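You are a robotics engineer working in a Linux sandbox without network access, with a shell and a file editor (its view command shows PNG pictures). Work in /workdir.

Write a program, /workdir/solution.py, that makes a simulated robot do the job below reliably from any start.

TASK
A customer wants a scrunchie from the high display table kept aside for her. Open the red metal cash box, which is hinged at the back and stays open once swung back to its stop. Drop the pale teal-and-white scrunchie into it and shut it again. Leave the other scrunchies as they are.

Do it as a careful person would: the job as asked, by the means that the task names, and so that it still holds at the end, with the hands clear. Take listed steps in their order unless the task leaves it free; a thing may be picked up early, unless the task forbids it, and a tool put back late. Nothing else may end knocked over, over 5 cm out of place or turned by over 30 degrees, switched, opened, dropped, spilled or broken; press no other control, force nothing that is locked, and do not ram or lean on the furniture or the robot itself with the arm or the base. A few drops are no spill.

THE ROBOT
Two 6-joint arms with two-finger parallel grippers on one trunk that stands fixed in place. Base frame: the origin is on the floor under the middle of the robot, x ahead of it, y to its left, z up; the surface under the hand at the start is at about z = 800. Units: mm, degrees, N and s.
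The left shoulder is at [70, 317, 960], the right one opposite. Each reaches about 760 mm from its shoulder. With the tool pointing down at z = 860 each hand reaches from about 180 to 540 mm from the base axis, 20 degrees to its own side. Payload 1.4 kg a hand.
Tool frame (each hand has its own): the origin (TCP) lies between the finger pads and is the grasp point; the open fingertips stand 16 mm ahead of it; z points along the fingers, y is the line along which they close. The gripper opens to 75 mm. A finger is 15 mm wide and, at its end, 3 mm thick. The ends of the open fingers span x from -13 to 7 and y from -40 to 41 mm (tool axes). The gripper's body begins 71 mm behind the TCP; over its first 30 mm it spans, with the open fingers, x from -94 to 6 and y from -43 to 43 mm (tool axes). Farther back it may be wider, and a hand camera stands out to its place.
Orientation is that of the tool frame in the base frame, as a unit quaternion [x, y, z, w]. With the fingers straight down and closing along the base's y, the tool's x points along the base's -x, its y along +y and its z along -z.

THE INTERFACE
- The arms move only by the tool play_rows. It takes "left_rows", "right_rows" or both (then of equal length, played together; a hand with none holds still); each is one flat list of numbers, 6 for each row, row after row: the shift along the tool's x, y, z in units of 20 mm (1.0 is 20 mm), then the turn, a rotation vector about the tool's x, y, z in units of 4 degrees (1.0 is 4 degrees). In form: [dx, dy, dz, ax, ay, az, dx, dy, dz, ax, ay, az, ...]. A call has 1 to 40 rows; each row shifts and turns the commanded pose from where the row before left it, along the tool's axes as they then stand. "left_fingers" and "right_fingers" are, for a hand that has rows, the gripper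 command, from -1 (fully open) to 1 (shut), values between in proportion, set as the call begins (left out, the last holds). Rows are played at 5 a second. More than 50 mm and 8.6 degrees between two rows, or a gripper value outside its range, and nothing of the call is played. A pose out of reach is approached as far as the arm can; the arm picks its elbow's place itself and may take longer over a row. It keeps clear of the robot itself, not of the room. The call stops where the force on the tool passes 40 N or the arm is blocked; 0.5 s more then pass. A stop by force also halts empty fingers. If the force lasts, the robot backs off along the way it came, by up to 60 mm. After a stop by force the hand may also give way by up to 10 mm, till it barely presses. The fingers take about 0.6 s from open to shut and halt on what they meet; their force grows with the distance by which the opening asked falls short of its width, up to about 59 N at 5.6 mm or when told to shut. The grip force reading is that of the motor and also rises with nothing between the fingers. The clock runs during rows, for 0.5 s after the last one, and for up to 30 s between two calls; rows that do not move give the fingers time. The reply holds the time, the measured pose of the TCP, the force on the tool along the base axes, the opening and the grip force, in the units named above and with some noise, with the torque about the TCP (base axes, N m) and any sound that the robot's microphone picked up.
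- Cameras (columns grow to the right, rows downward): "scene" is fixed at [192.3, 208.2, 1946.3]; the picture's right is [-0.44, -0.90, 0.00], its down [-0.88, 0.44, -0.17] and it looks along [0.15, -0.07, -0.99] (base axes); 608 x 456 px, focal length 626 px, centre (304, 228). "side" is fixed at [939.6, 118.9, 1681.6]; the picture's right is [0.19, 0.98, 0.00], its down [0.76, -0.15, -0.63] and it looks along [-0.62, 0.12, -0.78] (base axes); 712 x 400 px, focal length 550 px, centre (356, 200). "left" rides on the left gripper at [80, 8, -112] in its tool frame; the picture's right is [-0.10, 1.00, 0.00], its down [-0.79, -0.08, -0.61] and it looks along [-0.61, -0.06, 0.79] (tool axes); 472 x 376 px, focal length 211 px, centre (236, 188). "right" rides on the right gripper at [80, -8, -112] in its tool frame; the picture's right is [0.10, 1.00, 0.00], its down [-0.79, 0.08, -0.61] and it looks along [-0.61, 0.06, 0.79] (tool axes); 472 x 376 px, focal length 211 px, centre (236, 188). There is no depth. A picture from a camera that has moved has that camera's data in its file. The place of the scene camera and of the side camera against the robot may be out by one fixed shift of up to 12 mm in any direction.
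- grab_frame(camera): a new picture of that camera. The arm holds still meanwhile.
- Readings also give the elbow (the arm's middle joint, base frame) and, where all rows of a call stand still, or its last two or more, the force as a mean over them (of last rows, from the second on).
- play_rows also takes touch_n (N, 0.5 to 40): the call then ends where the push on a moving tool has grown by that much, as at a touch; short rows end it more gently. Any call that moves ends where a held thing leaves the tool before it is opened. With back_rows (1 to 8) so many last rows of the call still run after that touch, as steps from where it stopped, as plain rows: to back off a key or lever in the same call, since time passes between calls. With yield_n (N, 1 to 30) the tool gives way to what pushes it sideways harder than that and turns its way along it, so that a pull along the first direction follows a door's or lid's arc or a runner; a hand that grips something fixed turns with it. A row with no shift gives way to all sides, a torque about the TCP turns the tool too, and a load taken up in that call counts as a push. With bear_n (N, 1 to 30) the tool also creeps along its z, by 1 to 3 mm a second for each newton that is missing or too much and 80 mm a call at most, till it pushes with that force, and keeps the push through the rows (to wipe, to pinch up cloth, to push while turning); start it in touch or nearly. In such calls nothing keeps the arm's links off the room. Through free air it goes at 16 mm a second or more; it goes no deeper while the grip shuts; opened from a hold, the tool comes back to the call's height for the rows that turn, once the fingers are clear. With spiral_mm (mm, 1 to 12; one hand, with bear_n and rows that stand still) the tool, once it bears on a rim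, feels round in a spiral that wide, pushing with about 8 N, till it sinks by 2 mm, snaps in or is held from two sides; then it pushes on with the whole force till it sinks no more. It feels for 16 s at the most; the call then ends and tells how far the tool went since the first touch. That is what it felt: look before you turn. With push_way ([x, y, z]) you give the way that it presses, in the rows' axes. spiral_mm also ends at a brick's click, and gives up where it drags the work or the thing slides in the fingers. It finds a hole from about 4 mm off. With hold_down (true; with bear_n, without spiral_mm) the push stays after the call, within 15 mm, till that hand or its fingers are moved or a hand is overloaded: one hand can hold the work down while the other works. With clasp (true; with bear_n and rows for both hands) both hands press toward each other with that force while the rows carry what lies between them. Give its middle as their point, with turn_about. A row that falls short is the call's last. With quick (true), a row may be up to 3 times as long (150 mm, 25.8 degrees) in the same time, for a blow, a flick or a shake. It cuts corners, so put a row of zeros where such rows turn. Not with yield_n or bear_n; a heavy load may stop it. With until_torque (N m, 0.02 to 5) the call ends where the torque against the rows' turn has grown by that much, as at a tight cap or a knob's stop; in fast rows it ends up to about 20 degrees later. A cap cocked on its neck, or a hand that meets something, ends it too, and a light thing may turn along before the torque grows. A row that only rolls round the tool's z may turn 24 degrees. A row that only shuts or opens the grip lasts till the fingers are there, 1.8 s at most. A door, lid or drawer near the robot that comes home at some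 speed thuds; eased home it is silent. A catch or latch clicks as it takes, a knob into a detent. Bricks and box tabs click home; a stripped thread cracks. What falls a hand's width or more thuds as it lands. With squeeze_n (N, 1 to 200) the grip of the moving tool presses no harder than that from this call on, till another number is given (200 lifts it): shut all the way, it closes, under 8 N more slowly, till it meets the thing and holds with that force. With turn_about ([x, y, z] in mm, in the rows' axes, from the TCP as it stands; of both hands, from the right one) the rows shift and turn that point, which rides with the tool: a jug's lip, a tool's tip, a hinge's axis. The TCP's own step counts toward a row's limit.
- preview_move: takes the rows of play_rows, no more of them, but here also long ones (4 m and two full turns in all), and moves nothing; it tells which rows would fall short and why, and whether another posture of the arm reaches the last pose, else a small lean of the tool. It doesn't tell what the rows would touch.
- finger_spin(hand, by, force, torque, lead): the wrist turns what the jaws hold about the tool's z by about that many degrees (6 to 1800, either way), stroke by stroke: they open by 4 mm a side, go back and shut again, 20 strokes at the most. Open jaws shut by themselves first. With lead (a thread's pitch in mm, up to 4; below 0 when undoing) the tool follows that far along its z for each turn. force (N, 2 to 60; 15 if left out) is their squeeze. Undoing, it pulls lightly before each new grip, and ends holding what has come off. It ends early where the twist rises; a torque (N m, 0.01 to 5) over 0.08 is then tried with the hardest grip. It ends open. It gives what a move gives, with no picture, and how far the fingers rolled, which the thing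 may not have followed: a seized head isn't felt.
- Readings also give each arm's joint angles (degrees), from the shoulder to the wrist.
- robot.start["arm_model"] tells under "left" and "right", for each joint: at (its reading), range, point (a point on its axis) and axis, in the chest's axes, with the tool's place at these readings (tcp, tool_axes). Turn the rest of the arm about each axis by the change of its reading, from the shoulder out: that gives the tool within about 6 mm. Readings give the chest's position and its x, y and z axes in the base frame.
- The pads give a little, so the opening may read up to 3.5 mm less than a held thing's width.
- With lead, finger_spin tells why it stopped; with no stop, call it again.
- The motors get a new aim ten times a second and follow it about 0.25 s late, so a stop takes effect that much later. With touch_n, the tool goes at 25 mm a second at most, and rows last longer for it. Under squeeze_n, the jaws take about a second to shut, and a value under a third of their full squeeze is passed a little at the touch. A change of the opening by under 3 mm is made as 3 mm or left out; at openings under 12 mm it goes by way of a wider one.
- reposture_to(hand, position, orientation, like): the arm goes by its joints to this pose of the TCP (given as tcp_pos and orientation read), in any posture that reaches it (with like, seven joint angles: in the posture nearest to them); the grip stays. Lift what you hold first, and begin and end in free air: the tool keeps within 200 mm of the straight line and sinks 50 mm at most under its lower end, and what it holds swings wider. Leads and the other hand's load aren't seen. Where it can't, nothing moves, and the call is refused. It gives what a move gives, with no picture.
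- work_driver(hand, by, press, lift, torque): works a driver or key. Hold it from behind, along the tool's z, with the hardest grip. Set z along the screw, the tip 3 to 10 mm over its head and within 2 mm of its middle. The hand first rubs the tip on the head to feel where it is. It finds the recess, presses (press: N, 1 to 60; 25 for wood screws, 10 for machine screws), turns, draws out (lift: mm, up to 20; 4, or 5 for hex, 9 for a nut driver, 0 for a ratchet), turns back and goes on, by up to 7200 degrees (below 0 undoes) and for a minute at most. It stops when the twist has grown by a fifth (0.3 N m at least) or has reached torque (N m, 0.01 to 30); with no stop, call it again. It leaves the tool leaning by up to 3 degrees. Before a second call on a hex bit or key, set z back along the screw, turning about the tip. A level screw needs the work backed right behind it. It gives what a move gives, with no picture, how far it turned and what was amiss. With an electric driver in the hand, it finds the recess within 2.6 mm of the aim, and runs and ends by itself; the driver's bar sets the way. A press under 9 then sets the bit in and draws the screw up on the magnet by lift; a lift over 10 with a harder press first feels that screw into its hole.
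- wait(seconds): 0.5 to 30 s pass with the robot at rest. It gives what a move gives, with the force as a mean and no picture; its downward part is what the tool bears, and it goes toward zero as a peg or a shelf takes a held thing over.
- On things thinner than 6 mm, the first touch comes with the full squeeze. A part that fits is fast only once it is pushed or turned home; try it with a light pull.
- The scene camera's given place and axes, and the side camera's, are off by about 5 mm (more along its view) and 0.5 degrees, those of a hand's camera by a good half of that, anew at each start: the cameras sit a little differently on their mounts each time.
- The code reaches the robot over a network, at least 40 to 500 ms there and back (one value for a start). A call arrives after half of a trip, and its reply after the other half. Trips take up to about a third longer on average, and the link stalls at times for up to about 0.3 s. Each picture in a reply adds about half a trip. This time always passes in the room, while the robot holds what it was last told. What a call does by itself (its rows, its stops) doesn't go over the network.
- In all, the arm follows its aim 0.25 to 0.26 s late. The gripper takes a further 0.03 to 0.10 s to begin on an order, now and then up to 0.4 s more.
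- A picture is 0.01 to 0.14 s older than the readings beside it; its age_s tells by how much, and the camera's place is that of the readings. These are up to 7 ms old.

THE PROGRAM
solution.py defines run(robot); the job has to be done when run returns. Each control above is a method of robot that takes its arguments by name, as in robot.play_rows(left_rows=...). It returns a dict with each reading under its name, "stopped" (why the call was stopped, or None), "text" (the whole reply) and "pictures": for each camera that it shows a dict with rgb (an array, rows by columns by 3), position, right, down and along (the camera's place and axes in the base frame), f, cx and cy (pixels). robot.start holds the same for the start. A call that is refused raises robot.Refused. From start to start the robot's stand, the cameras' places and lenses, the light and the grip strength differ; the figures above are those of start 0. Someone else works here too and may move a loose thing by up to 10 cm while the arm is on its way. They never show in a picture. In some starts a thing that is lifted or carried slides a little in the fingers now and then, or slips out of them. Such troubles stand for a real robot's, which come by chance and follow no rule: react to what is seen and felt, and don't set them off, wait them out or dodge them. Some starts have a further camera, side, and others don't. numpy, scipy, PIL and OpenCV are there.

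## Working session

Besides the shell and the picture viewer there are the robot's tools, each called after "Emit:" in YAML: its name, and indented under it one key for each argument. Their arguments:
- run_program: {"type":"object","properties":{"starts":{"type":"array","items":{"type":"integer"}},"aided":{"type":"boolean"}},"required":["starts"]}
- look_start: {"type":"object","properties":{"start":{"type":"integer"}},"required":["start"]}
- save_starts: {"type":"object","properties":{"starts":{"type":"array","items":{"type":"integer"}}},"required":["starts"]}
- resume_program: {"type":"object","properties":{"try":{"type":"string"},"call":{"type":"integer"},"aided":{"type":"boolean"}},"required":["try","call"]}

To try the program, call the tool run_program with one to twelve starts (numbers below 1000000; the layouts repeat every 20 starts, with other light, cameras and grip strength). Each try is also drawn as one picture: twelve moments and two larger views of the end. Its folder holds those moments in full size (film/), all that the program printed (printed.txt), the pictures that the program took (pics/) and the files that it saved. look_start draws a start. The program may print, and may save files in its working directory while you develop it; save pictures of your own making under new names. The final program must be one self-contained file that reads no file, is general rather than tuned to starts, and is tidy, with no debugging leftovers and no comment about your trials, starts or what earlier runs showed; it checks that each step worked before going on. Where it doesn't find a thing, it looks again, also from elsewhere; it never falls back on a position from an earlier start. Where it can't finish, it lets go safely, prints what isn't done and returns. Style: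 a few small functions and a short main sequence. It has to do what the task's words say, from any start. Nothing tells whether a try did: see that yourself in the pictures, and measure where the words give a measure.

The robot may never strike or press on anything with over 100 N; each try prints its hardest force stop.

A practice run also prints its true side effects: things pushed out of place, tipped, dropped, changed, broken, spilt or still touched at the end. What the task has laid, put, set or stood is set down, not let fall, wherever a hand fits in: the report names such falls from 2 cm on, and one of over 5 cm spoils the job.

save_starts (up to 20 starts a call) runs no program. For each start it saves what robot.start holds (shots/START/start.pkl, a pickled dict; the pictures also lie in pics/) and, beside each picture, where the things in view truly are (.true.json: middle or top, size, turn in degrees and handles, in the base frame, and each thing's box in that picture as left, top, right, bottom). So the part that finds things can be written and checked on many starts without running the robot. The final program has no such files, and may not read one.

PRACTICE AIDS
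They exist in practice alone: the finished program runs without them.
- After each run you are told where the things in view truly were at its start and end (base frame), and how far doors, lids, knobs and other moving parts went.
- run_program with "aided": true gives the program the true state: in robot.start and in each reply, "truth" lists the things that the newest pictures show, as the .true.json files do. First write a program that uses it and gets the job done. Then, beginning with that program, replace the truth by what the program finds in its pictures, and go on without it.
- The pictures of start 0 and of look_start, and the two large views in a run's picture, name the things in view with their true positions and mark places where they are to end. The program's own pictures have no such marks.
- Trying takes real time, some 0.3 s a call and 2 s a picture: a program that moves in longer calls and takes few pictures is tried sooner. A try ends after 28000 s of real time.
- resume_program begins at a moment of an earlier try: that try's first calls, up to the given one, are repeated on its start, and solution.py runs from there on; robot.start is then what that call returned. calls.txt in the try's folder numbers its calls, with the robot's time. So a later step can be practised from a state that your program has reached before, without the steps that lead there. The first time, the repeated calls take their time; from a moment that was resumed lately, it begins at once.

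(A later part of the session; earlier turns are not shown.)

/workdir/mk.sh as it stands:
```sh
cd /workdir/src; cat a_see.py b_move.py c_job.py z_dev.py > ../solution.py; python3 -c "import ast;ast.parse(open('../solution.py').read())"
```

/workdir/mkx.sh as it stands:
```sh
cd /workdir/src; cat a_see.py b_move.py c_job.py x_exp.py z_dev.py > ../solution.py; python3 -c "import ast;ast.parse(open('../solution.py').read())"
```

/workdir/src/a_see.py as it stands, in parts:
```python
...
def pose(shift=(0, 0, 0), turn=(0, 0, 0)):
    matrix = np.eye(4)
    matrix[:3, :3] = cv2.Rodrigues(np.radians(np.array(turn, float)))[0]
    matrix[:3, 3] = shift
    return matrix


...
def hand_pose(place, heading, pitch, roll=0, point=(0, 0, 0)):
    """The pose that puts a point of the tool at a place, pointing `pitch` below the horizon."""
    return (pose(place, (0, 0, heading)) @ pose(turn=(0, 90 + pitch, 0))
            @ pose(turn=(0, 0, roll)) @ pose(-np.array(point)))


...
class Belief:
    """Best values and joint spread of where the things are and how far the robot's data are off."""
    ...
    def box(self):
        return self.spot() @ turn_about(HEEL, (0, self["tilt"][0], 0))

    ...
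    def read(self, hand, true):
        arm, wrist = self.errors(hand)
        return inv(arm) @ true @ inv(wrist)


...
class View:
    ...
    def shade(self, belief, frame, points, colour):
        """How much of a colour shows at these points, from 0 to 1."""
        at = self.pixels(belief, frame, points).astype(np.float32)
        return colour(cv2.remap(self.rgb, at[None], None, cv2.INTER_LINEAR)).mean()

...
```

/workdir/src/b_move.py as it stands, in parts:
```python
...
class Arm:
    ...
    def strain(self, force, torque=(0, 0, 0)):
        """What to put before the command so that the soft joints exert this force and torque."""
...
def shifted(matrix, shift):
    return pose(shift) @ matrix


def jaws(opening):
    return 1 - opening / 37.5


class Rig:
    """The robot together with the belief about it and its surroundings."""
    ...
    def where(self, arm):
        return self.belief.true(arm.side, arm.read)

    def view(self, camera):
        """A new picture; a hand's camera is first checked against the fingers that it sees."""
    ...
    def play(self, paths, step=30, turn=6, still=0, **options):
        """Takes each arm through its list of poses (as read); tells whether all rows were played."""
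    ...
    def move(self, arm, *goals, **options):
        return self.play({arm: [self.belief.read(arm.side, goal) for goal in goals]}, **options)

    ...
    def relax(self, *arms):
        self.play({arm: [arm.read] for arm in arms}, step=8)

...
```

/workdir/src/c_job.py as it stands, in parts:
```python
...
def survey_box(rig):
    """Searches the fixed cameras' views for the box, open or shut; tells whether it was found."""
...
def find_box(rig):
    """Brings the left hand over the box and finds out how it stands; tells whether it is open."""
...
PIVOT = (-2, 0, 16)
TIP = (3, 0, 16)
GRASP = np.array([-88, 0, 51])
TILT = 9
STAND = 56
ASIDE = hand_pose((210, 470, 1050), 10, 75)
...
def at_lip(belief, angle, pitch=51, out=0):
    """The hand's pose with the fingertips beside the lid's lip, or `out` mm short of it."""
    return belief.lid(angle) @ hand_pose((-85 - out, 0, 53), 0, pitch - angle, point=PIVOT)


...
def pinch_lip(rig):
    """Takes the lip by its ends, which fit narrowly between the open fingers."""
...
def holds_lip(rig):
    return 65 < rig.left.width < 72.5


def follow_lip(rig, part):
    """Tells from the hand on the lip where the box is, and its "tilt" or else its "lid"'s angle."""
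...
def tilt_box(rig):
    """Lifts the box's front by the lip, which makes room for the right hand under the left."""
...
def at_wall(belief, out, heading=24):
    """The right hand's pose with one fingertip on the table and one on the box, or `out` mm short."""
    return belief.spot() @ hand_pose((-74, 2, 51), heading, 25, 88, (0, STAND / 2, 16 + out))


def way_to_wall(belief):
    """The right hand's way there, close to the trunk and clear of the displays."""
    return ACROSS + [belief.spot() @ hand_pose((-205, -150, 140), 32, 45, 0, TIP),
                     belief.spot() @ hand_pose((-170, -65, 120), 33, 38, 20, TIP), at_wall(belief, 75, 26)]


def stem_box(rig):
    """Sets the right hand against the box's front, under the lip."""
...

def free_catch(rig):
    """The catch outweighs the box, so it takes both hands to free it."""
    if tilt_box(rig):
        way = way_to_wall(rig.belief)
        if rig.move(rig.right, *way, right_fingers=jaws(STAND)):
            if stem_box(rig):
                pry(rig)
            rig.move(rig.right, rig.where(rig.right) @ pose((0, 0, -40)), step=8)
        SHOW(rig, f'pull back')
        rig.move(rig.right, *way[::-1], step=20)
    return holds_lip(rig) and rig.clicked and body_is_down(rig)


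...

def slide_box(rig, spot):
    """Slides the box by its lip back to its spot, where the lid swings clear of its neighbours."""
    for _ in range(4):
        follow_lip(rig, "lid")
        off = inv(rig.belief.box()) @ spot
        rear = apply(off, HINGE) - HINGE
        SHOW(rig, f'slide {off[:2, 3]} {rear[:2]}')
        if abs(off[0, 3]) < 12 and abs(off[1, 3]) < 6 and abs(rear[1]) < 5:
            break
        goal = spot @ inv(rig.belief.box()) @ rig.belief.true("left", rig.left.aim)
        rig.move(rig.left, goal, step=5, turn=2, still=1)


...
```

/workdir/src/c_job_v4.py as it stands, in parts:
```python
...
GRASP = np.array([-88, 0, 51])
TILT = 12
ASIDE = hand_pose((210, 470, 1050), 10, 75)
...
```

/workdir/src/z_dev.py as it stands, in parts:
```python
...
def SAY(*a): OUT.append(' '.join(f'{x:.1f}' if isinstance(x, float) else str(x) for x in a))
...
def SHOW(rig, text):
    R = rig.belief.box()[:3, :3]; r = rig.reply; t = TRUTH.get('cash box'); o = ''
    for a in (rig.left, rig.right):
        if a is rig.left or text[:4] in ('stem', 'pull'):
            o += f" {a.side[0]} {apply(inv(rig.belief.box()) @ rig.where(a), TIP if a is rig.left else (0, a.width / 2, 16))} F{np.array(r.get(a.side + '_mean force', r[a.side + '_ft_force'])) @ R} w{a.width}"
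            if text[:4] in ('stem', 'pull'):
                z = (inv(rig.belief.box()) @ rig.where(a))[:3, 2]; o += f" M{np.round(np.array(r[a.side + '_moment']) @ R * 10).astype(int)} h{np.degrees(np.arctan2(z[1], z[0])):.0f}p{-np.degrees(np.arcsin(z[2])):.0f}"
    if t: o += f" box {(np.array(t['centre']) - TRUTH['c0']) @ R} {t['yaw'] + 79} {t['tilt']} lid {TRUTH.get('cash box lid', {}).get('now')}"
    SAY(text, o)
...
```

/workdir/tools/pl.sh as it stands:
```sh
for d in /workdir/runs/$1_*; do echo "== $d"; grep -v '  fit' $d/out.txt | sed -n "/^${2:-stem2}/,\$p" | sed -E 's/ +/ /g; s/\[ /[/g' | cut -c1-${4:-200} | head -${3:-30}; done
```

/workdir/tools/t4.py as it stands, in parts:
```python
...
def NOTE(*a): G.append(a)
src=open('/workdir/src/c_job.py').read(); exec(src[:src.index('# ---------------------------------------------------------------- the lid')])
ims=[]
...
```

Emit:
run_program:
  starts: [1]
  aided: true

```text
start 1: the program ran to its end; ended at 307 s after 152 calls; force stops 0; side effects: woven bag tipped; woven bag was pushed out of place; woven bag was dropped, not set down; picture: runs/044_start1/film.png
truly, at the start (base frame, mm): scrunchie middle [497.0, 473.0, 971.0], turned -10.0 degrees; cash box middle [457.0, 243.0, 826.0], turned -79.0 degrees; shoe riser middle [515.0, -407.0, 828.0], turned 100.0 degrees; sneaker middle [516.0, -412.0, 904.0], turned 94.0 degrees; zip pouch middle [503.0, -165.0, 857.0], turned 100.0 degrees; sneaker middle [656.0, -400.0, 848.0], turned 92.0 degrees; scrunchie middle [458.0, 502.0, 943.0], turned -110.0 degrees; scrunchie middle [489.0, 601.0, 943.0], turned -160.0 degrees; sweater on a hanger middle [156.0, 942.0, 941.0], turned 86.0 degrees; sweater on a hanger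 middle [111.0, 945.0, 941.0], turned 86.0 degrees; quilted handbag middle [484.0, 25.0, 880.0], turned 100.0 degrees; sweater on a hanger middle [65.0, 949.0, 941.0], turned 86.0 degrees; visor middle [689.0, -121.0, 836.0], turned 96.0 degrees; woven shoulder bag middle [436.0, 11.0, 1072.0], turned 100.0 degrees; pedestal tray middle [521.0, 534.0, 873.0], turned 100.0 degrees; scrunchie middle [526.0, 563.0, 971.0], turned -60.0 degrees
truly, at the end (base frame, mm): scrunchie middle [497.0, 473.0, 971.0], turned -10.0 degrees; cash box middle [493.0, 248.0, 827.0], turned -68.0 degrees; cash box lid middle [491.0, 247.0, 876.0], turned to -0.0 degrees (shut 0.0, open 105.0); quilted handbag middle [500.0, 10.0, 880.0], turned 96.0 degrees; scrunchie middle [558.0, 469.0, 943.0], turned 100.0 degrees; scrunchie middle [458.0, 502.0, 943.0], turned -110.0 degrees; pedestal tray middle [521.0, 534.0, 873.0], turned 100.0 degrees; scrunchie middle [526.0, 563.0, 971.0], turned -60.0 degrees; scrunchie middle [585.0, 565.0, 943.0], turned 150.0 degrees; sunglasses middle [633.0, 490.0, 826.0], turned 82.0 degrees; scrunchie middle [489.0, 601.0, 943.0], turned -160.0 degrees; zip pouch middle [503.0, -174.0, 857.0], turned 99.0 degrees; woven shoulder bag middle [736.0, 73.0, 823.0], turned 86.0 degrees; trucker cap middle [485.0, 47.0, 1292.0], turned 110.0 degrees
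truly, parts that move: cash box lid turns from 0 (shut) to 105 (open) degrees: -0 at the start, -0 to -0 on the way, -0 at the end
```

```bash
cd /workdir; grep -v '  fit\|^servo\|^   g' runs/044_start1/out.txt | sed -E 's/ +/ /g; s/\[ /[/g; s/array//g' | cut -c1-170 | head -40
```

```text
f 16 8 -1 2.5 [([-7. , -0.4, 1.8]), ([-5.9, -0.3, 0.7])] [-77.2 -54.2 18.9] [0.3 -5.7 -8.2]
 ! 29 stopped in row 4 (right hand): the arm was blocked (hand on something outside); the commanded pose i
f 16 18 -1 -1.8 [([-15.9, 0.2, -2.8])] [-74.3 -55.4 23.1] [-6.7 -1.9 -10.3]
f 16 8 1 0.8 [([-5.3, -0.9, -1.7])] [-72.4 -61.7 21.7] [12.3 -7.2 10.9]
 ! 45 heard: thud
f 16 18 1 1.8 [([-1.5, -0.3, -1.5])] [-27.8 -79.8 66.2] [44.4 -36.1 77.2]
f 28 8 -1 -0.8 [([-0.4, 0.2, -2.4])] [-51.2 -65.6 57.4] [26.7 -15.7 36.3]
f 28 18 -1 -1.8 [([-1.3, -0.6, -2. ])] [-14.2 -82.2 115.7] [36.5 -44.4 63.1]
f 28 8 1 0.8 [([-0.9, -0.2, -2.3])] [-51.1 -65.5 57.7] [25.9 -14.5 37.2]
f 28 18 1 1.8 [([-0.2, 0.1, -1.6])] [-15.3 -80.8 116.6] [35.6 -44.7 65.8]
f 42 8 -1 -0.8 [([-0.1, 0.5, -2.8])] [-54.7 -66.7 69.5] [24. -15.5 35.5]
f 42 18 -1 -1.8 [([-0.5, -0.2, -3.3])] [-17. -83.6 129.3] [33.6 -45. 62.5]
f 42 8 1 0.8 [([0.5, 1. , -2.1])] [-55.1 -65.1 70.6] [24.3 -15.8 40.5]
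f 42 18 1 1.8 [([-0.4, 0.2, -2.7])] [-16.4 -83.2 134.1] [32.8 -46.6 60.8]
f 70 8 -1 -0.8 [([2.5, 2.9, -2.8])] [-58.6 -65.7 98.4] [23.4 -16. 40.8]
f 70 18 -1 -1.8 [([0.8, 1.3, -2.1])] [-23.9 -84.7 154.6] [30.3 -46. 63.8]
f 70 8 1 0.8 [([2.1, 2. , -2. ])] [-58.5 -66. 98.2] [21.6 -15.3 41.3]
f 70 18 1 1.8 [([1.5, 2.1, -2.9])] [-24.1 -84.6 154.1] [29.4 -45.1 65.2]
```

```bash
cd /workdir; cat > src/x_exp.py <<'EOF'


def pry(rig):
    left, right, axes = rig.left, rig.right, rig.belief.box()[:3, :3]
    calm, start = {left: left.aim, right: right.read}, left.read
    rig.clicked = False
    lift, last = 6, 0
    for k in range(34):
        N = min(8 + 4 * k, 18)
        moved = (left.read - start)[:3, 3] @ axes
        lift += 1.2 if moved[2] - last < 1.5 else -0.3
        last = moved[2]
        loads = {left: (-N - 1, 0, lift), right: (N, 0.15 * N, -4 - max(0.3 * N, lift - 9))}
        anchors = {left: shifted(start, axes @ (moved * (1, 0, 1))), right: calm[right]}
        done = rig.play({arm: [arm.strain(axes @ loads[arm]) @ anchors[arm]] for arm in calm}, step=10, turn=2, still=2)
        SHOW(rig, f'pull {N} {lift:.1f} {norm((right.aim - right.read)[:3, 3]):.0f}')
        if k % 4 == 3: rig.view('right')
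        if rig.clicked or not done or not holds_lip(rig) or moved[2] > 50 or lift > 28 or (right.read - calm[right])[:3, 3] @ axes[:, 0] > 25:
            break
    rig.view('right')
    rig.relax(left, right)
    SHOW(rig, f'pull end')


def run(robot):
    rig = Rig(robot)
    rig.belief["box"], rig.belief["scrunchie"] = (400, 150, 0, 0), (400, 300, 930)
    survey_box(rig)
    rig.view("right")
    rig.move(rig.left, ASIDE)
    find_box(rig)
    if pinch_lip(rig) and tilt_box(rig):
        rig.move(rig.right, *way_to_wall(rig.belief), right_fingers=jaws(STAND))
        if stem_box(rig): pry(rig)
EOF
sh mkx.sh
```

```text
(no output)
```

Emit:
run_program:
  starts: [1]
  aided: true

```text
start 1: the program ran to its end; ended at 84 s after 56 calls; force stops 0; side effects: float box lid was changed; float box is still touched; float box lid is still touched; picture: runs/045_start1/film.png
truly, at the start (base frame, mm): scrunchie middle [497.0, 473.0, 971.0], turned -10.0 degrees; cash box middle [457.0, 243.0, 826.0], turned -79.0 degrees; shoe riser middle [515.0, -407.0, 828.0], turned 100.0 degrees; sneaker middle [516.0, -412.0, 904.0], turned 94.0 degrees; zip pouch middle [503.0, -165.0, 857.0], turned 100.0 degrees; sneaker middle [656.0, -400.0, 848.0], turned 92.0 degrees; scrunchie middle [458.0, 502.0, 943.0], turned -110.0 degrees; scrunchie middle [489.0, 601.0, 943.0], turned -160.0 degrees; sweater on a hanger middle [156.0, 942.0, 941.0], turned 86.0 degrees; sweater on a hanger middle [111.0, 945.0, 941.0], turned 86.0 degrees; quilted handbag middle [484.0, 25.0, 880.0], turned 100.0 degrees; sweater on a hanger middle [65.0, 949.0, 941.0], turned 86.0 degrees; visor middle [689.0, -121.0, 836.0], turned 96.0 degrees; woven shoulder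 bag middle [436.0, 11.0, 1072.0], turned 100.0 degrees; pedestal tray middle [521.0, 534.0, 873.0], turned 100.0 degrees; scrunchie middle [526.0, 563.0, 971.0], turned -60.0 degrees
truly, at the end (base frame, mm): scrunchie middle [497.0, 473.0, 971.0], turned -10.0 degrees; cash box middle [436.0, 248.0, 827.0], turned -78.0 degrees; cash box lid middle [448.0, 251.0, 908.0], turned to 22.0 degrees (shut 0.0, open 105.0); quilted handbag middle [484.0, 25.0, 880.0], turned 100.0 degrees; woven shoulder bag middle [436.0, 11.0, 1072.0], turned 100.0 degrees; scrunchie middle [458.0, 502.0, 943.0], turned -110.0 degrees; scrunchie middle [558.0, 469.0, 943.0], turned 100.0 degrees; pedestal tray middle [521.0, 534.0, 873.0], turned 100.0 degrees; scrunchie middle [526.0, 563.0, 971.0], turned -60.0 degrees; scrunchie middle [489.0, 601.0, 943.0], turned -160.0 degrees; scrunchie middle [585.0, 565.0, 943.0], turned 150.0 degrees; zip pouch middle [503.0, -165.0, 857.0], turned 100.0 degrees; sunglasses middle [633.0, 490.0, 826.0], turned 82.0 degrees; trucker cap middle [485.0, 47.0, 1292.0], turned 110.0 degrees
truly, parts that move: cash box lid turns from 0 (shut) to 105 (open) degrees: -0 at the start, -0 to 22 on the way, 22 at the end
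```

```bash
cd /workdir; sh tools/pl.sh 045 stem3 45 190; cat runs/045_start1/calls.txt | cut -c1-90 | sed -n 18,34p
```

```text
== /workdir/runs/045_start1
stem3 l [-92.3 0.1 48.3] F[0.2 0.8 -6.2] w69.8 M[-1 2 0] h1p54 r [-79.7 4.6 30.9] F[-10.1 -2.6 6.3] w55.5 M[0 1 -1] h23p16 box [-1.3 1. 9.9] -1.0 7 lid 0.1
pull 8 7.2 65 l [-96.4 -0.3 48.1] F[7.3 -0.6 -6.4] w69.8 M[0 1 0] h0p55 r [-79.6 4.3 30.1] F[-8.9 -1.5 6.7] w55.2 M[0 0 -1] h23p16 box [-2.3 1.2 9.8] -1.0 7 lid 0.1
pull 12 8.4 77 l [-98.8 0.6 49.9] F[15.3 -3. -5.2] w69.8 M[2 3 1] h0p56 r [-79. 3.7 29.4] F[-10.9 0.2 7. ] w54.9 M[1 -3 -1] h23p16 box [-4.4 1.5 10.5] -1.0 8 lid 0.1
pull 16 8.1 90 l [-100.2 1.1 50.4] F[21.3 -1.4 -6.8] w69.8 M[1 4 -1] h0p55 r [-78.3 3.3 29.5] F[-16.5 -3.8 8.2] w54.6 M[1 -4 1] h23p16 box [-5.5 1.7 11.3] -1.0 9 lid 0.1
pull 18 9.3 97 l [-100.3 1. 52.5] F[21.4 -0.2 -8.1] w69.8 M[0 3 -1] h0p55 r [-78.2 3.4 29.3] F[-17.2 -3.4 9.3] w54.6 M[1 -5 2] h23p16 box [-5.6 1.7 12.3] 0.0 9 lid 0.1
pull 18 9.0 97 l [-100.3 1. 52.5] F[20.8 -0.2 -8.3] w69.8 M[0 3 -1] h0p55 r [-78.2 3.4 29.3] F[-17.4 -3.2 9.1] w54.6 M[0 -5 2] h23p16 box [-5.6 1.7 12.3] 0.0 9 lid 0.1
pull 18 10.2 97 l [-100.2 1.2 53.4] F[21.6 -0.7 -8.9] w69.8 M[1 3 -1] h0p55 r [-78.1 3.4 29.4] F[-17. -3.6 8.8] w54.6 M[0 -4 2] h23p16 box [-5.6 1.7 12.3] 0.0 10 lid 0.1
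pull 18 11.4 97 l [-100.1 1. 54.1] F[17.4 0.1 -10.4] w69.8 M[1 2 -1] h0p55 r [-78.1 3.4 29.4] F[-17.2 -3.3 8.8] w54.6 M[0 -4 2] h23p16 box [-5.6 1.7 12.3] 0.0 10 lid 0.1
pull 18 12.6 97 l [-99.5 0.8 56.8] F[17.6 0.8 -11. ] w69.8 M[0 2 0] h0p55 r [-78.1 3.4 29.4] F[-17.3 -3.1 8.9] w54.6 M[0 -4 2] h23p16 box [-5.9 1.7 14.3] 0.0 11 lid 0.1
pull 18 12.3 97 l [-99.5 0.6 58. ] F[18.8 0.2 -11. ] w69.8 M[0 2 -1] h0p55 r [-78.1 3.4 29.4] F[-17.4 -3.7 9. ] w54.6 M[0 -4 2] h23p16 box [-5.9 1.7 14.3] 0.0 11 lid 0.1
pull 18 13.5 97 l [-99. 0.4 59. ] F[18.2 0.2 -12. ] w69.8 M[-1 2 0] h0p55 r [-78. 3.4 29.6] F[-17.2 -3.4 9.1] w54.9 M[0 -4 2] h22p16 box [-6.1 1.7 15.3] 0.0 12 lid 0.1
pull 18 14.7 99 l [-98.6 0.2 62. ] F[18.5 -0.6 -11.4] w69.8 M[0 2 0] h0p54 r [-78. 3.4 29.6] F[-16.8 -2.1 9. ] w54.9 M[0 -4 1] h23p16 box [-6.2 1.7 16.3] 0.0 13 lid 0.1
pull 18 14.4 97 l [-98.5 0.2 63. ] F[18.5 -0. -13. ] w69.8 M[-1 2 0] h0p54 r [-78. 3.4 29.7] F[-18. -4.3 8.4] w54.9 M[0 -5 2] h23p16 box [-6.2 1.7 16.3] 0.0 13 lid 0.1
pull 18 15.6 107 l [-98. 0.3 65.1] F[18.7 -0.9 -12.7] w69.8 M[0 3 0] h0p54 r [-78.3 3.3 29.2] F[-16.4 -2.5 9.9] w54.9 M[0 -4 2] h23p16 box [-6.4 1.7 17.3] 0.0 14 lid 0.1
pull 18 15.3 104 l [-97.8 1. 66.6] F[18.9 -0.5 -13.8] w69.8 M[0 4 0] h0p54 r [-78.2 3.4 29.2] F[-18.9 -5.2 9.1] w54.9 M[1 -5 2] h23p16 box [-6.3 2.7 18.3] 0.0 14 lid 0.1
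pull 18 16.5 113 l [-97.5 2.1 68.9] F[19.5 0.1 -13.4] w69.8 M[0 3 0] h1p54 r [-78.4 3.1 27.6] F[-17.1 -3.3 9.4] w54.6 M[1 -5 2] h23p16 box [-7.3 4.8 20.2] 1.0 15 lid 0.1
pull 18 16.2 111 l [-97.5 2.3 70.1] F[19.4 -0.2 -14.3] w69.8 M[0 3 0] h1p54 r [-78.5 3.3 28.8] F[-16.6 -1.6 9.8] w54.9 M[1 -5 1] h23p16 box [-7.4 4.8 21.1] 1.0 15 lid 0.1
pull 18 17.4 121 l [-97.4 2.2 74.2] F[16.4 1. -14. ] w69.8 M[0 2 0] h1p54 r [-78.6 2.7 26.9] F[-16.6 -2.2 10.7] w54.6 M[1 -5 1] h22p16 box [-7. 4.6 25.2] 1.0 15 lid 0.1
pull 18 17.1 117 l [-97.3 2.4 76.4] F[17.5 -0.6 -13.9] w69.8 M[0 2 0] h1p54 r [-78.4 2.7 27. ] F[-18.4 -4.2 10.4] w54.6 M[2 -5 1] h22p16 box [-7.3 4.6 27.2] 1.0 15 lid 0.1
pull 18 16.8 115 l [-97.6 2.4 78.7] F[18.7 -0.8 -14.1] w69.8 M[0 2 0] h1p54 r [-78.6 2.9 27.4] F[-17.6 -5.3 10.5] w54.6 M[1 -4 2] h23p16 box [-6.4 5.4 29.4] 1.0 15 lid 0.1
pull 18 16.5 112 l [-97.4 2.7 80.1] F[18.5 0.7 -15.3] w69.8 M[0 1 0] h1p54 r [-78.4 2.9 27.7] F[-18.7 -5.7 9.8] w54.9 M[1 -4 2] h23p16 box [-6.7 5.4 31.4] 1.0 14 lid 0.2
 ! 54 stopped in row 4 (right hand): the arm was blocked (hand on something outside); the commanded pose i
pull 18 17.7 0 l [-111. 5.8 90.8] F[9. -1. -4.2] w69.8 M[1 -1 1] h2p55 r [-74.9 3.2 37.4] F[-14.3 -1.6 11. ] w56.1 M[1 0 1] h24p15 box [-19.7 8.6 -1.9] 1.0 0 lid 22.0
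pull end l [-111.3 5.7 90.8] F[2.5 -0.9 -1.6] w69.8 M[1 0 1] h2p55 r [-74. 1.2 34.4] F[-0.8 -0.7 0.5] w56.1 M[2 0 1] h23p16 box [-19.7 8.6 -1.9] 1.0 0 lid 22.0
18 28.7 s play_rows
19 29.5 s play_rows
20 31.4 s play_rows
21 39.8 s play_rows
22 39.9 s grab_frame
23 43.7 s play_rows
24 43.7 s grab_frame
25 47.5 s play_rows
26 47.6 s grab_frame
27 50.6 s play_rows
28 52.4 s play_rows
29 54.4 s play_rows
30 55.9 s play_rows
31 57.5 s play_rows
32 58.9 s play_rows
33 58.9 s grab_frame
34 60.5 s play_rows
```

```bash
cd /workdir; python3 - <<'EOF'
import re
p='src/c_job.py'; s=open(p).read()
s=s.replace("hand_pose((-85 - out, 0, 53), 0, pitch - angle, point=PIVOT)","hand_pose((-85 - out, 0, 58), 0, pitch - angle, point=PIVOT)")
s=s.replace("GRASP = np.array([-88, 0, 51])","GRASP = np.array([-88, 0, 56])")
s=s.replace("TILT = 9","TILT = 12")
open(p,'w').write(s)
p='src/x_exp.py'; s=open(p).read()
s=s.replace("N = min(8 + 4 * k, 18)","N = min(10 + 5 * k, 20)").replace("lift += 1.2 if moved[2] - last < 1.5 else -0.3","lift += 1.3 if moved[2] - last < 2.5 else 0.3")
s=s.replace("right: (N, 0.15 * N, -4 - max(0.3 * N, lift - 9))","right: (N, 0.15 * N, -3 - 0.3 * N)").replace("        if k % 4 == 3: rig.view('right')\n","")
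open(p,'w').write(s)
p='src/z_dev.py'; s=open(p).read()
s=s.replace("""o += f" M{np.round(np.array(r[a.side + '_moment']) @ R * 10).astype(int)} h""","""o += f" h""")
open(p,'w').write(s)
EOF
sh mkx.sh
```

```text
(no output)
```

Emit:
run_program:
  starts: [1,4,2]
  aided: true

```text
start 1: the program ran to its end; ended at 73 s after 42 calls; force stops 0; side effects: float box tipped; float box was pushed out of place; float box lid was changed; float box is still touched; float box lid is still touched; picture: runs/046_start1/film.png
truly, at the start (base frame, mm): scrunchie middle [497.0, 473.0, 971.0], turned -10.0 degrees; cash box middle [457.0, 243.0, 826.0], turned -79.0 degrees; shoe riser middle [515.0, -407.0, 828.0], turned 100.0 degrees; sneaker middle [516.0, -412.0, 904.0], turned 94.0 degrees; zip pouch middle [503.0, -165.0, 857.0], turned 100.0 degrees; sneaker middle [656.0, -400.0, 848.0], turned 92.0 degrees; scrunchie middle [458.0, 502.0, 943.0], turned -110.0 degrees; scrunchie middle [489.0, 601.0, 943.0], turned -160.0 degrees; sweater on a hanger middle [156.0, 942.0, 941.0], turned 86.0 degrees; sweater on a hanger middle [111.0, 945.0, 941.0], turned 86.0 degrees; quilted handbag middle [484.0, 25.0, 880.0], turned 100.0 degrees; sweater on a hanger middle [65.0, 949.0, 941.0], turned 86.0 degrees; visor middle [689.0, -121.0, 836.0], turned 96.0 degrees; woven shoulder bag middle [436.0, 11.0, 1072.0], turned 100.0 degrees; pedestal tray middle [521.0, 534.0, 873.0], turned 100.0 degrees; scrunchie middle [526.0, 563.0, 971.0], turned -60.0 degrees
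truly, at the end (base frame, mm): scrunchie middle [497.0, 473.0, 971.0], turned -10.0 degrees; cash box middle [411.0, 243.0, 870.0], turned -77.0 degrees; cash box lid middle [378.0, 236.0, 980.0], turned to 47.0 degrees (shut 0.0, open 105.0); quilted handbag middle [484.0, 25.0, 880.0], turned 100.0 degrees; woven shoulder bag middle [436.0, 11.0, 1072.0], turned 100.0 degrees; scrunchie middle [458.0, 502.0, 943.0], turned -110.0 degrees; scrunchie middle [558.0, 469.0, 943.0], turned 100.0 degrees; pedestal tray middle [521.0, 534.0, 873.0], turned 100.0 degrees; zip pouch middle [503.0, -165.0, 857.0], turned 100.0 degrees; trucker cap middle [485.0, 47.0, 1292.0], turned 110.0 degrees; sunglasses middle [633.0, 490.0, 826.0], turned 82.0 degrees; scrunchie middle [526.0, 563.0, 971.0], turned -60.0 degrees; scrunchie middle [489.0, 601.0, 943.0], turned -160.0 degrees; scrunchie middle [585.0, 565.0, 943.0], turned 150.0 degrees
truly, parts that move: cash box lid turns from 0 (shut) to 105 (open) degrees: -0 at the start, -0 to 48.5 on the way, 47 at the end

start 4: the program ran to its end; ended at 80 s after 44 calls; force stops 0; side effects: float box was pushed out of place; float box lid was changed; float box is still touched; float box lid is still touched; picture: runs/046_start4/film.png
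truly, at the start (base frame, mm): scrunchie middle [497.0, 473.0, 971.0], turned -10.0 degrees; cash box middle [457.0, 243.0, 826.0], turned -79.0 degrees; shoe riser middle [515.0, -407.0, 828.0], turned 100.0 degrees; sneaker middle [516.0, -412.0, 904.0], turned 94.0 degrees; zip pouch middle [503.0, -165.0, 857.0], turned 100.0 degrees; sneaker middle [656.0, -400.0, 848.0], turned 92.0 degrees; scrunchie middle [458.0, 502.0, 943.0], turned -110.0 degrees; scrunchie middle [489.0, 601.0, 943.0], turned -160.0 degrees; sweater on a hanger middle [156.0, 942.0, 941.0], turned 86.0 degrees; sweater on a hanger middle [111.0, 945.0, 941.0], turned 86.0 degrees; quilted handbag middle [484.0, 25.0, 880.0], turned 100.0 degrees; visor middle [689.0, -121.0, 836.0], turned 96.0 degrees; pedestal tray middle [521.0, 534.0, 873.0], turned 100.0 degrees; sweater on a hanger middle [65.0, 949.0, 941.0], turned 86.0 degrees; woven shoulder bag middle [436.0, 11.0, 1072.0], turned 100.0 degrees; scrunchie middle [526.0, 563.0, 971.0], turned -60.0 degrees
truly, at the end (base frame, mm): scrunchie middle [497.0, 473.0, 971.0], turned -10.0 degrees; cash box middle [421.0, 238.0, 864.0], turned -78.0 degrees; cash box lid middle [396.0, 233.0, 972.0], turned to 42.9 degrees (shut 0.0, open 105.0); quilted handbag middle [484.0, 25.0, 880.0], turned 100.0 degrees; woven shoulder bag middle [436.0, 11.0, 1072.0], turned 100.0 degrees; scrunchie middle [458.0, 502.0, 943.0], turned -110.0 degrees; scrunchie middle [558.0, 469.0, 943.0], turned 100.0 degrees; pedestal tray middle [521.0, 534.0, 873.0], turned 100.0 degrees; trucker cap middle [485.0, 47.0, 1292.0], turned 110.0 degrees; zip pouch middle [503.0, -165.0, 857.0], turned 100.0 degrees; sunglasses middle [633.0, 490.0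, 826.0], turned 82.0 degrees; scrunchie middle [526.0, 563.0, 971.0], turned -60.0 degrees; scrunchie middle [489.0, 601.0, 943.0], turned -160.0 degrees; scrunchie middle [585.0, 565.0, 943.0], turned 150.0 degrees
truly, parts that move: cash box lid turns from 0 (shut) to 105 (open) degrees: -0 at the start, -0 to 43.9 on the way, 42.9 at the end

start 2: the program ran to its end; ended at 80 s after 41 calls; force stops 0; side effects: float box was pushed out of place; float box lid was changed; float box is still touched; float box lid is still touched; picture: runs/046_start2/film.png
truly, at the start (base frame, mm): scrunchie middle [461.0, 438.0, 971.0], turned -10.0 degrees; cash box middle [422.0, 208.0, 826.0], turned -79.0 degrees; zip pouch middle [467.0, -201.0, 857.0], turned 100.0 degrees; shoe riser middle [479.0, -443.0, 828.0], turned 100.0 degrees; sneaker middle [480.0, -448.0, 904.0], turned 94.0 degrees; scrunchie middle [423.0, 467.0, 943.0], turned -110.0 degrees; scrunchie middle [454.0, 566.0, 943.0], turned -160.0 degrees; quilted handbag middle [449.0, -10.0, 880.0], turned 100.0 degrees; woven shoulder bag middle [401.0, -24.0, 1072.0], turned 100.0 degrees; pedestal tray middle [486.0, 498.0, 873.0], turned 100.0 degrees; scrunchie middle [491.0, 528.0, 971.0], turned -60.0 degrees; sneaker middle [620.0, -436.0, 848.0], turned 92.0 degrees; sweater on a hanger middle [121.0, 907.0, 941.0], turned 86.0 degrees; visor middle [654.0, -157.0, 836.0], turned 96.0 degrees; sweater on a hanger middle [75.0, 910.0, 941.0], turned 86.0 degrees; scrunchie middle [523.0, 434.0, 943.0], turned 100.0 degrees
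truly, at the end (base frame, mm): scrunchie middle [461.0, 438.0, 971.0], turned -10.0 degrees; cash box middle [396.0, 223.0, 856.0], turned -66.0 degrees; cash box lid middle [380.0, 220.0, 930.0], turned to 17.7 degrees (shut 0.0, open 105.0); quilted handbag middle [449.0, -11.0, 880.0], turned 100.0 degrees; woven shoulder bag middle [401.0, -24.0, 1072.0], turned 100.0 degrees; scrunchie middle [423.0, 467.0, 943.0], turned -110.0 degrees; scrunchie middle [523.0, 434.0, 943.0], turned 100.0 degrees; pedestal tray middle [486.0, 498.0, 873.0], turned 100.0 degrees; zip pouch middle [467.0, -201.0, 857.0], turned 100.0 degrees; sunglasses middle [598.0, 454.0, 826.0], turned 82.0 degrees; scrunchie middle [491.0, 528.0, 971.0], turned -60.0 degrees; scrunchie middle [454.0, 566.0, 943.0], turned -160.0 degrees; scrunchie middle [550.0, 530.0, 943.0], turned 150.0 degrees; trucker cap middle [450.0, 12.0, 1292.0], turned 110.0 degrees; visor middle [654.0, -157.0, 836.0], turned 96.0 degrees
truly, parts that move: cash box lid turns from 0 (shut) to 105 (open) degrees: -0 at the start, -0 to 37.3 on the way, 17.7 at the end
```

```bash
cd /workdir; grep -h '^pinch' runs/046_*/out.txt; sh tools/pl.sh 046 stem3 45 190 | sed -E 's/ w[0-9.]+//g'
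```

```text
pinch 69.8 [-88.5   0.8  53.2]
pinch 69.7 [-86.2   1.   54.6]
pinch 69.4 [-87.2  -0.1  54.9]
== /workdir/runs/046_start1
stem3 l [-92.5 0. 53.3] F[-1.3 0.5 -5.7] h0p56 r [-76.2 -0.8 18.4] F[-6. -2. 5.4] h22p13 box [-0.2 0.4 16.3] 0.0 12 lid 0.1
pull 10 7.3 63 l [-97.9 -0.1 51.8] F[9.2 -0.3 -8. ] h-0p57 r [-75.4 -2.1 17.4] F[-8.9 -0.4 6.1] h21p13 box [-2.1 0.8 15.9] 0.0 12 lid 0.1
pull 15 8.6 80 l [-99.4 0.2 51.6] F[21. -2.5 -6.6] h-0p58 r [-74.6 -2.3 16.8] F[-15. -3.1 6.8] h21p13 box [-2.1 0.8 15.9] 0.0 12 lid 0.1
pull 20 9.9 98 l [-100.7 0.3 51.9] F[24.4 -1.1 -8.8] h-0p57 r [-73.6 -3. 16.4] F[-19. -3.8 7.8] h21p13 box [-2.3 0.8 16.9] 1.0 12 lid 0.1
pull 20 11.2 97 l [-100.3 1.3 54. ] F[25.3 -1.6 -8.4] h0p57 r [-73.7 -2.9 16.5] F[-17.4 -2.3 7.5] h21p13 box [-2.9 2.9 16.8] 1.0 13 lid 0.1
pull 20 12.5 97 l [-100. 1.5 54.7] F[19.9 0.5 -11.3] h1p57 r [-73.7 -2.9 16.5] F[-17.9 -2.6 8. ] h21p13 box [-2.9 3.9 17.8] 1.0 13 lid 0.1
pull 20 13.8 97 l [-99.5 1.4 56.2] F[19.7 1.4 -12. ] h1p56 r [-73.7 -2.9 16.5] F[-17.8 -2.5 7.8] h21p13 box [-2.9 3.9 17.8] 1.0 14 lid 0.1
pull 20 15.1 97 l [-99. 2.5 59.5] F[19.8 0.2 -12.4] h1p56 r [-73.7 -2.9 16.7] F[-17.8 -3. 7.8] h21p13 box [-3.1 4.9 19.8] 2.0 15 lid 0.1
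pull 20 15.4 97 l [-99.1 2.2 62.5] F[18.8 0.4 -13.1] h1p56 r [-73.7 -2.9 16.7] F[-18. -2.9 7.8] h21p13 box [-3.6 4.9 21.7] 2.0 15 lid 0.1
pull 20 15.7 97 l [-99. 2.4 65.3] F[20.4 -0.2 -12.8] h1p56 r [-73.7 -2.9 16.7] F[-18.1 -2.7 7.6] h21p13 box [-3.2 4.7 24.9] 2.0 15 lid 0.1
pull 20 16.0 97 l [-99.5 2.1 69.1] F[20.8 -0.5 -11.8] h1p56 r [-73.7 -2.9 16.7] F[-17.9 -2.9 7.7] h21p13 box [-4.2 4.7 29.8] 2.0 14 lid 0.2
pull 20 16.3 97 l [-102.8 3.9 81. ] F[16.2 1.9 -7.9] h1p56 r [-73.5 -3.2 16.3] F[-19.3 -4.4 8.3] h21p13 box [3.9 6.1 6.9] 1.0 4 lid 21.3
pull 20 16.6 90 l [-130.1 6.1 88.8] F[9.3 0.5 -5.6] h1p60 r [-64.5 -12.3 19.4] F[-15.6 -2.6 8.2] h19p13 box [-20.6 7.6 6. ] 1.0 7 lid 25.4
pull 20 16.9 86 l [-172.3 7.4 103.5] F[9.7 -2.6 -0.2] h1p62 r [-62.8 -13.2 19.5] F[-15.9 -3.5 8. ] h19p13 box [-38.3 7.1 25.8] 1.0 27 lid 36.2
 ! 40 the right forearm leant on something, up to 8 N
pull 20 17.2 86 l [-212. 9.1 116.5] F[14.3 -0.4 -1.5] h0p63 r [-62.6 -13.2 20. ] F[-14. -3.5 6.8] h19p13 box [-56.7 8. 35.3] 2.0 41 lid 48.5
 ! 42 the right forearm leant on something, up to 7 N
pull end l [-201.2 6.5 117.9] F[1.4 1.1 -3.3] h-0p61 r [-65.7 -10.5 22.3] F[-2.6 -2. -0. ] h19p13 box [-53.2 8.5 33.9] 2.0 38 lid 47.0
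== /workdir/runs/046_start2
stem3 l [-91.8 0.1 54. ] F[-4.1 0.6 -5.3] h1p60 r [-77.4 0.2 19.8] F[-5.5 -0.8 4.7] h22p14 box [15.8 -1.1 18.4] -1.0 11 lid 0.1
pull 10 7.3 62 l [-97.4 -0.3 53.3] F[10.6 -1.7 -6.7] h1p61 r [-77.2 -0.1 18.6] F[-8.8 -0.4 4.7] h22p14 box [14.8 -1. 18.2] -1.0 11 lid 0.1
pull 15 8.6 78 l [-99.2 -0. 53.3] F[21.3 -2. -6.2] h0p61 r [-76.3 -0.5 17.9] F[-14.6 -2.7 7.2] h22p14 box [14.8 -1. 18.2] -1.0 11 lid 0.2
pull 20 9.9 96 l [-101. 0.1 55. ] F[24. -0.9 -7.6] h0p61 r [-76. -1.2 17.1] F[-18.7 -4.2 7.7] h22p13 box [13.5 -0.8 20. ] 0.0 11 lid 0.2
pull 20 11.2 96 l [-100.4 -0.5 56.7] F[22.8 0.2 -9.2] h-0p61 r [-76.1 -1.2 17.2] F[-18.3 -4.1 7.9] h22p13 box [13.5 -0.8 20. ] 0.0 12 lid 0.2
pull 20 12.5 95 l [-100.1 -1.1 58.3] F[21.2 0.7 -10.5] h-0p61 r [-76.1 -1.2 17.2] F[-18.7 -4.3 7.6] h22p13 box [13.3 -0.8 21. ] 0.0 12 lid 0.2
pull 20 13.8 96 l [-99.8 -1.3 59.6] F[21.5 1.6 -11.9] h-1p60 r [-76.1 -1.2 17.2] F[-18.7 -4.5 7.8] h22p13 box [14. -1. 22.2] 0.0 13 lid 0.2
pull 20 15.1 95 l [-98.9 -1.8 62.2] F[21.4 0.1 -12.1] h-1p60 r [-76. -1.2 17.4] F[-18.8 -4.4 7.8] h22p13 box [13.7 -2. 23.1] 0.0 14 lid 0.2
pull 20 15.4 88 l [-124.4 -1. 72.2] F[12.7 -0.7 -3.5] h-2p64 r [-66.9 -9.5 19.9] F[-15.2 -2. 7.6] h20p13 box [-0.1 3.9 4.1] 2.0 3 lid 17.7
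pull 20 15.7 84 l [-154.4 -0.5 90.5] F[12. -1.4 0.9] h-3p65 r [-64.4 -10.9 20.3] F[-15.3 -3.8 9.2] h19p13 box [-13.1 4.4 22.9] 3.0 18 lid 26.8
pull 20 16.0 83 l [-194.6 1.9 105.6] F[7.3 -0.1 -1.6] h-3p67 r [-64. -11.3 20.6] F[-13.6 -1.3 7.3] h19p13 box [-33.5 3.3 36.2] 1.0 33 lid 37.3
 ! 39 the right forearm leant on something, up to 12 N
 ! 39 stopped in row 6 (left hand): the held thing left the tool; the commanded pose is now the measured o
pull 20 16.3 0 l [-285.2 13.1 118.1] F[0.7 0.9 -1. ] h-4p78 r [-62.8 -10.7 24.8] F[-1.9 -1.4 2. ] h19p13 box [-28.6 19.1 24.9] 13.0 19 lid 17.7
pull end l [-285.3 13.2 118.1] F[0.1 0.4 -0.2] h-4p78 r [-63.1 -10.5 24.8] F[-1.3 -0.9 1.4] h19p13 box [-28.6 19.1 24.9] 13.0 19 lid 17.7
== /workdir/runs/046_start4
stem3 l [-92.6 0.1 52.9] F[0.4 -0.1 -7.9] h1p56 r [-80.8 4. 19.1] F[-8.4 -1. 5.1] h22p14 box [-1. -0.4 15.1] 0.0 11 lid 0.1
pull 10 7.3 61 l [-96.4 -1.2 51.9] F[12.4 -1.8 -5.4] h0p57 r [-80. 3.5 18.4] F[-10.6 -2.2 6. ] h22p14 box [-1. -0.4 15.1] 0.0 11 lid 0.1
pull 15 8.6 77 l [-97.9 -1.2 51.4] F[18.8 -1.9 -7. ] h0p57 r [-79.3 3. 18.1] F[-13.3 -1.2 6.6] h22p14 box [-1.8 0.8 14.9] 0.0 11 lid 0.1
pull 20 9.9 95 l [-99.3 -1.3 52.2] F[24.5 -2.3 -7.2] h0p57 r [-78.5 2.6 18.1] F[-18.9 -3.1 8. ] h22p14 box [-2. 0.8 15.9] 0.0 11 lid 0.1
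pull 20 11.2 95 l [-99.1 -1.1 53.9] F[23.9 -1.1 -9. ] h0p56 r [-78.5 2.6 18.1] F[-18.7 -3.7 8.1] h22p14 box [-2. 0.8 15.9] 0.0 12 lid 0.1
pull 20 12.5 95 l [-98.3 -1.4 55.9] F[22.6 -0.5 -10.4] h0p56 r [-78.5 2.6 18.1] F[-19. -3.2 8.5] h22p14 box [-2.2 0.8 16.9] 1.0 13 lid 0.1
pull 20 13.8 95 l [-97.7 -1.4 58. ] F[21. 0.2 -12.4] h-0p56 r [-78.5 2.6 18.2] F[-19.4 -3.2 8.2] h22p14 box [-2.4 0.8 17.9] 1.0 13 lid 0.1
pull 20 15.1 95 l [-97. -2.3 61.6] F[18.7 0.5 -13.2] h-0p55 r [-78.5 2.6 18.2] F[-19.2 -3.7 8.3] h22p14 box [-2.8 0.8 19.8] 1.0 15 lid 0.2
pull 20 15.4 95 l [-96.9 -2.5 65.3] F[20.3 -1.2 -11.6] h-0p55 r [-78.5 2.6 18.2] F[-18.4 -3.4 8.6] h22p14 box [-2.4 0.6 23. ] 1.0 15 lid 0.2
pull 20 15.7 95 l [-97.1 -2.5 69.2] F[19.1 -0.7 -12. ] h-0p55 r [-78.5 2.7 18.2] F[-18.2 -3.7 8.2] h22p14 box [-3.2 0.6 26.9] 1.0 15 lid 0.2
pull 20 16.0 95 l [-97. -2.7 72.5] F[17.6 -0.3 -13.6] h-0p55 r [-78.5 2.7 18.3] F[-19.1 -3.6 8.5] h22p14 box [-2.8 0.4 30. ] 1.0 15 lid 0.2
pull 20 16.3 95 l [-98.8 -1.7 85.5] F[16.1 0.1 -7.5] h-0p54 r [-78.1 2.4 18.6] F[-18.6 -3. 7.9] h22p14 box [5.2 0.8 6.1] 1.0 3 lid 21.9
pull 20 16.6 85 l [-120.5 -0.3 92.9] F[10.2 0.1 -6. ] h-1p58 r [-68. -7.3 20.8] F[-15. -2.8 7.6] h20p13 box [-16.9 1.1 2.7] 1.0 4 lid 25.6
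pull 20 16.9 82 l [-150.8 0.7 105.6] F[8.8 -1.6 -3.6] h-1p59 r [-65.7 -8. 21. ] F[-16.5 -4.7 8.3] h20p13 box [-28.2 2.7 18.9] 1.0 19 lid 33.3
pull 20 17.2 81 l [-192. 1.5 116.1] F[6.6 -1.7 -2.6] h-2p62 r [-65.7 -8. 21. ] F[-14.7 -2.5 7.9] h20p13 box [-47.5 2.9 32.3] 1.0 35 lid 43.9
pull end l [-182.1 0. 117.9] F[3.1 -0.5 -3. ] h-1p60 r [-69.2 -5.1 22.8] F[-3.9 -2.9 0.9] h20p13 box [-43. 2.1 30.2] 1.0 32 lid 42.9
```

```bash
cd /workdir; cp src/c_job.py src/c_job_v6.py; python3 - <<'EOF'
p='src/c_job.py'; s=open(p).read()
a=s.index("def pry(rig):"); b=s.index("def slide_box")
s=s[:a]+'''def pry(rig, firm):
    """Draws the box against the right fingertip, which brakes its body, and lifts till the lip jumps."""
    left, right, axes = rig.left, rig.right, rig.belief.box()[:3, :3]
    start, post, moved, lift = left.read, right.read, np.zeros(3), 7
    for step in range(20):
        push = min(10 + 6 * step, firm)
        pull = left.strain(axes @ (-push - 1, 0, lift)) @ shifted(start, axes @ (moved * (1, 0, 1)))
        brake = right.strain(axes @ (push, 0.15 * push, -3 - 0.27 * push)) @ post
        done = rig.play({left: [pull], right: [brake]}, step=10, turn=2, still=2)
        jump = (left.read - start)[:3, 3] @ axes - moved
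        moved += jump
        SHOW(rig, f'pull {push} {lift:.1f} {norm((right.aim - right.read)[:3, 3]):.0f}')
        if not done or not holds_lip(rig) or norm(jump) > 8.5 or moved[2] > 24:
            break
        lift += 1.3 if jump[2] < 2.5 else 0.3
    rig.relax(left, right)
    SHOW(rig, f'pull end')


def free_catch(rig, firm):
    """The catch outweighs the box, so it takes both hands to free it."""
    if tilt_box(rig):
        way = way_to_wall(rig.belief)
        if rig.move(rig.right, *way, right_fingers=jaws(STAND)):
            if stem_box(rig):
                pry(rig, firm)
            rig.move(rig.right, rig.where(rig.right) @ pose((0, 0, -40)), step=8)
        SHOW(rig, f'pull back')
        rig.move(rig.right, *way[::-1], step=20)
    return holds_lip(rig) and body_is_down(rig)


def body_is_down(rig):
    """Tells whether the lid alone is lifted: only then is the foot of the box's front in view."""
    follow_lip(rig, "lid")
    if rig.belief["lid"][0] < 15:
        rig.move(rig.left, at_lip(rig.belief, 18, 62), step=8, still=2)
        follow_lip(rig, "lid")
    foot = rig.view("left").shade(rig.belief, Belief.box, [(-78, y, 14) for y in range(-60, 61, 10)], redness)
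    SAY('foot', foot, rig.belief['lid'])
    return foot > 0.5


'''+s[b:]
s=s.replace("(-85 - out, 0, 58)","(-85 - out, 0, 59)").replace("GRASP = np.array([-88, 0, 56])","GRASP = np.array([-88, 0, 55])").replace("STAND = 56","STAND = 52")
s=s.replace("hand_pose((-74, 2, 51), heading","hand_pose((-72, 2, 47), heading").replace("TILT = 12","TILT = 11")
s=s.replace("free_catch(rig):\n        slide","free_catch(rig, 23):\n        slide")
open(p,'w').write(s)
EOF
sh mk.sh
```

```text
(no output)
```

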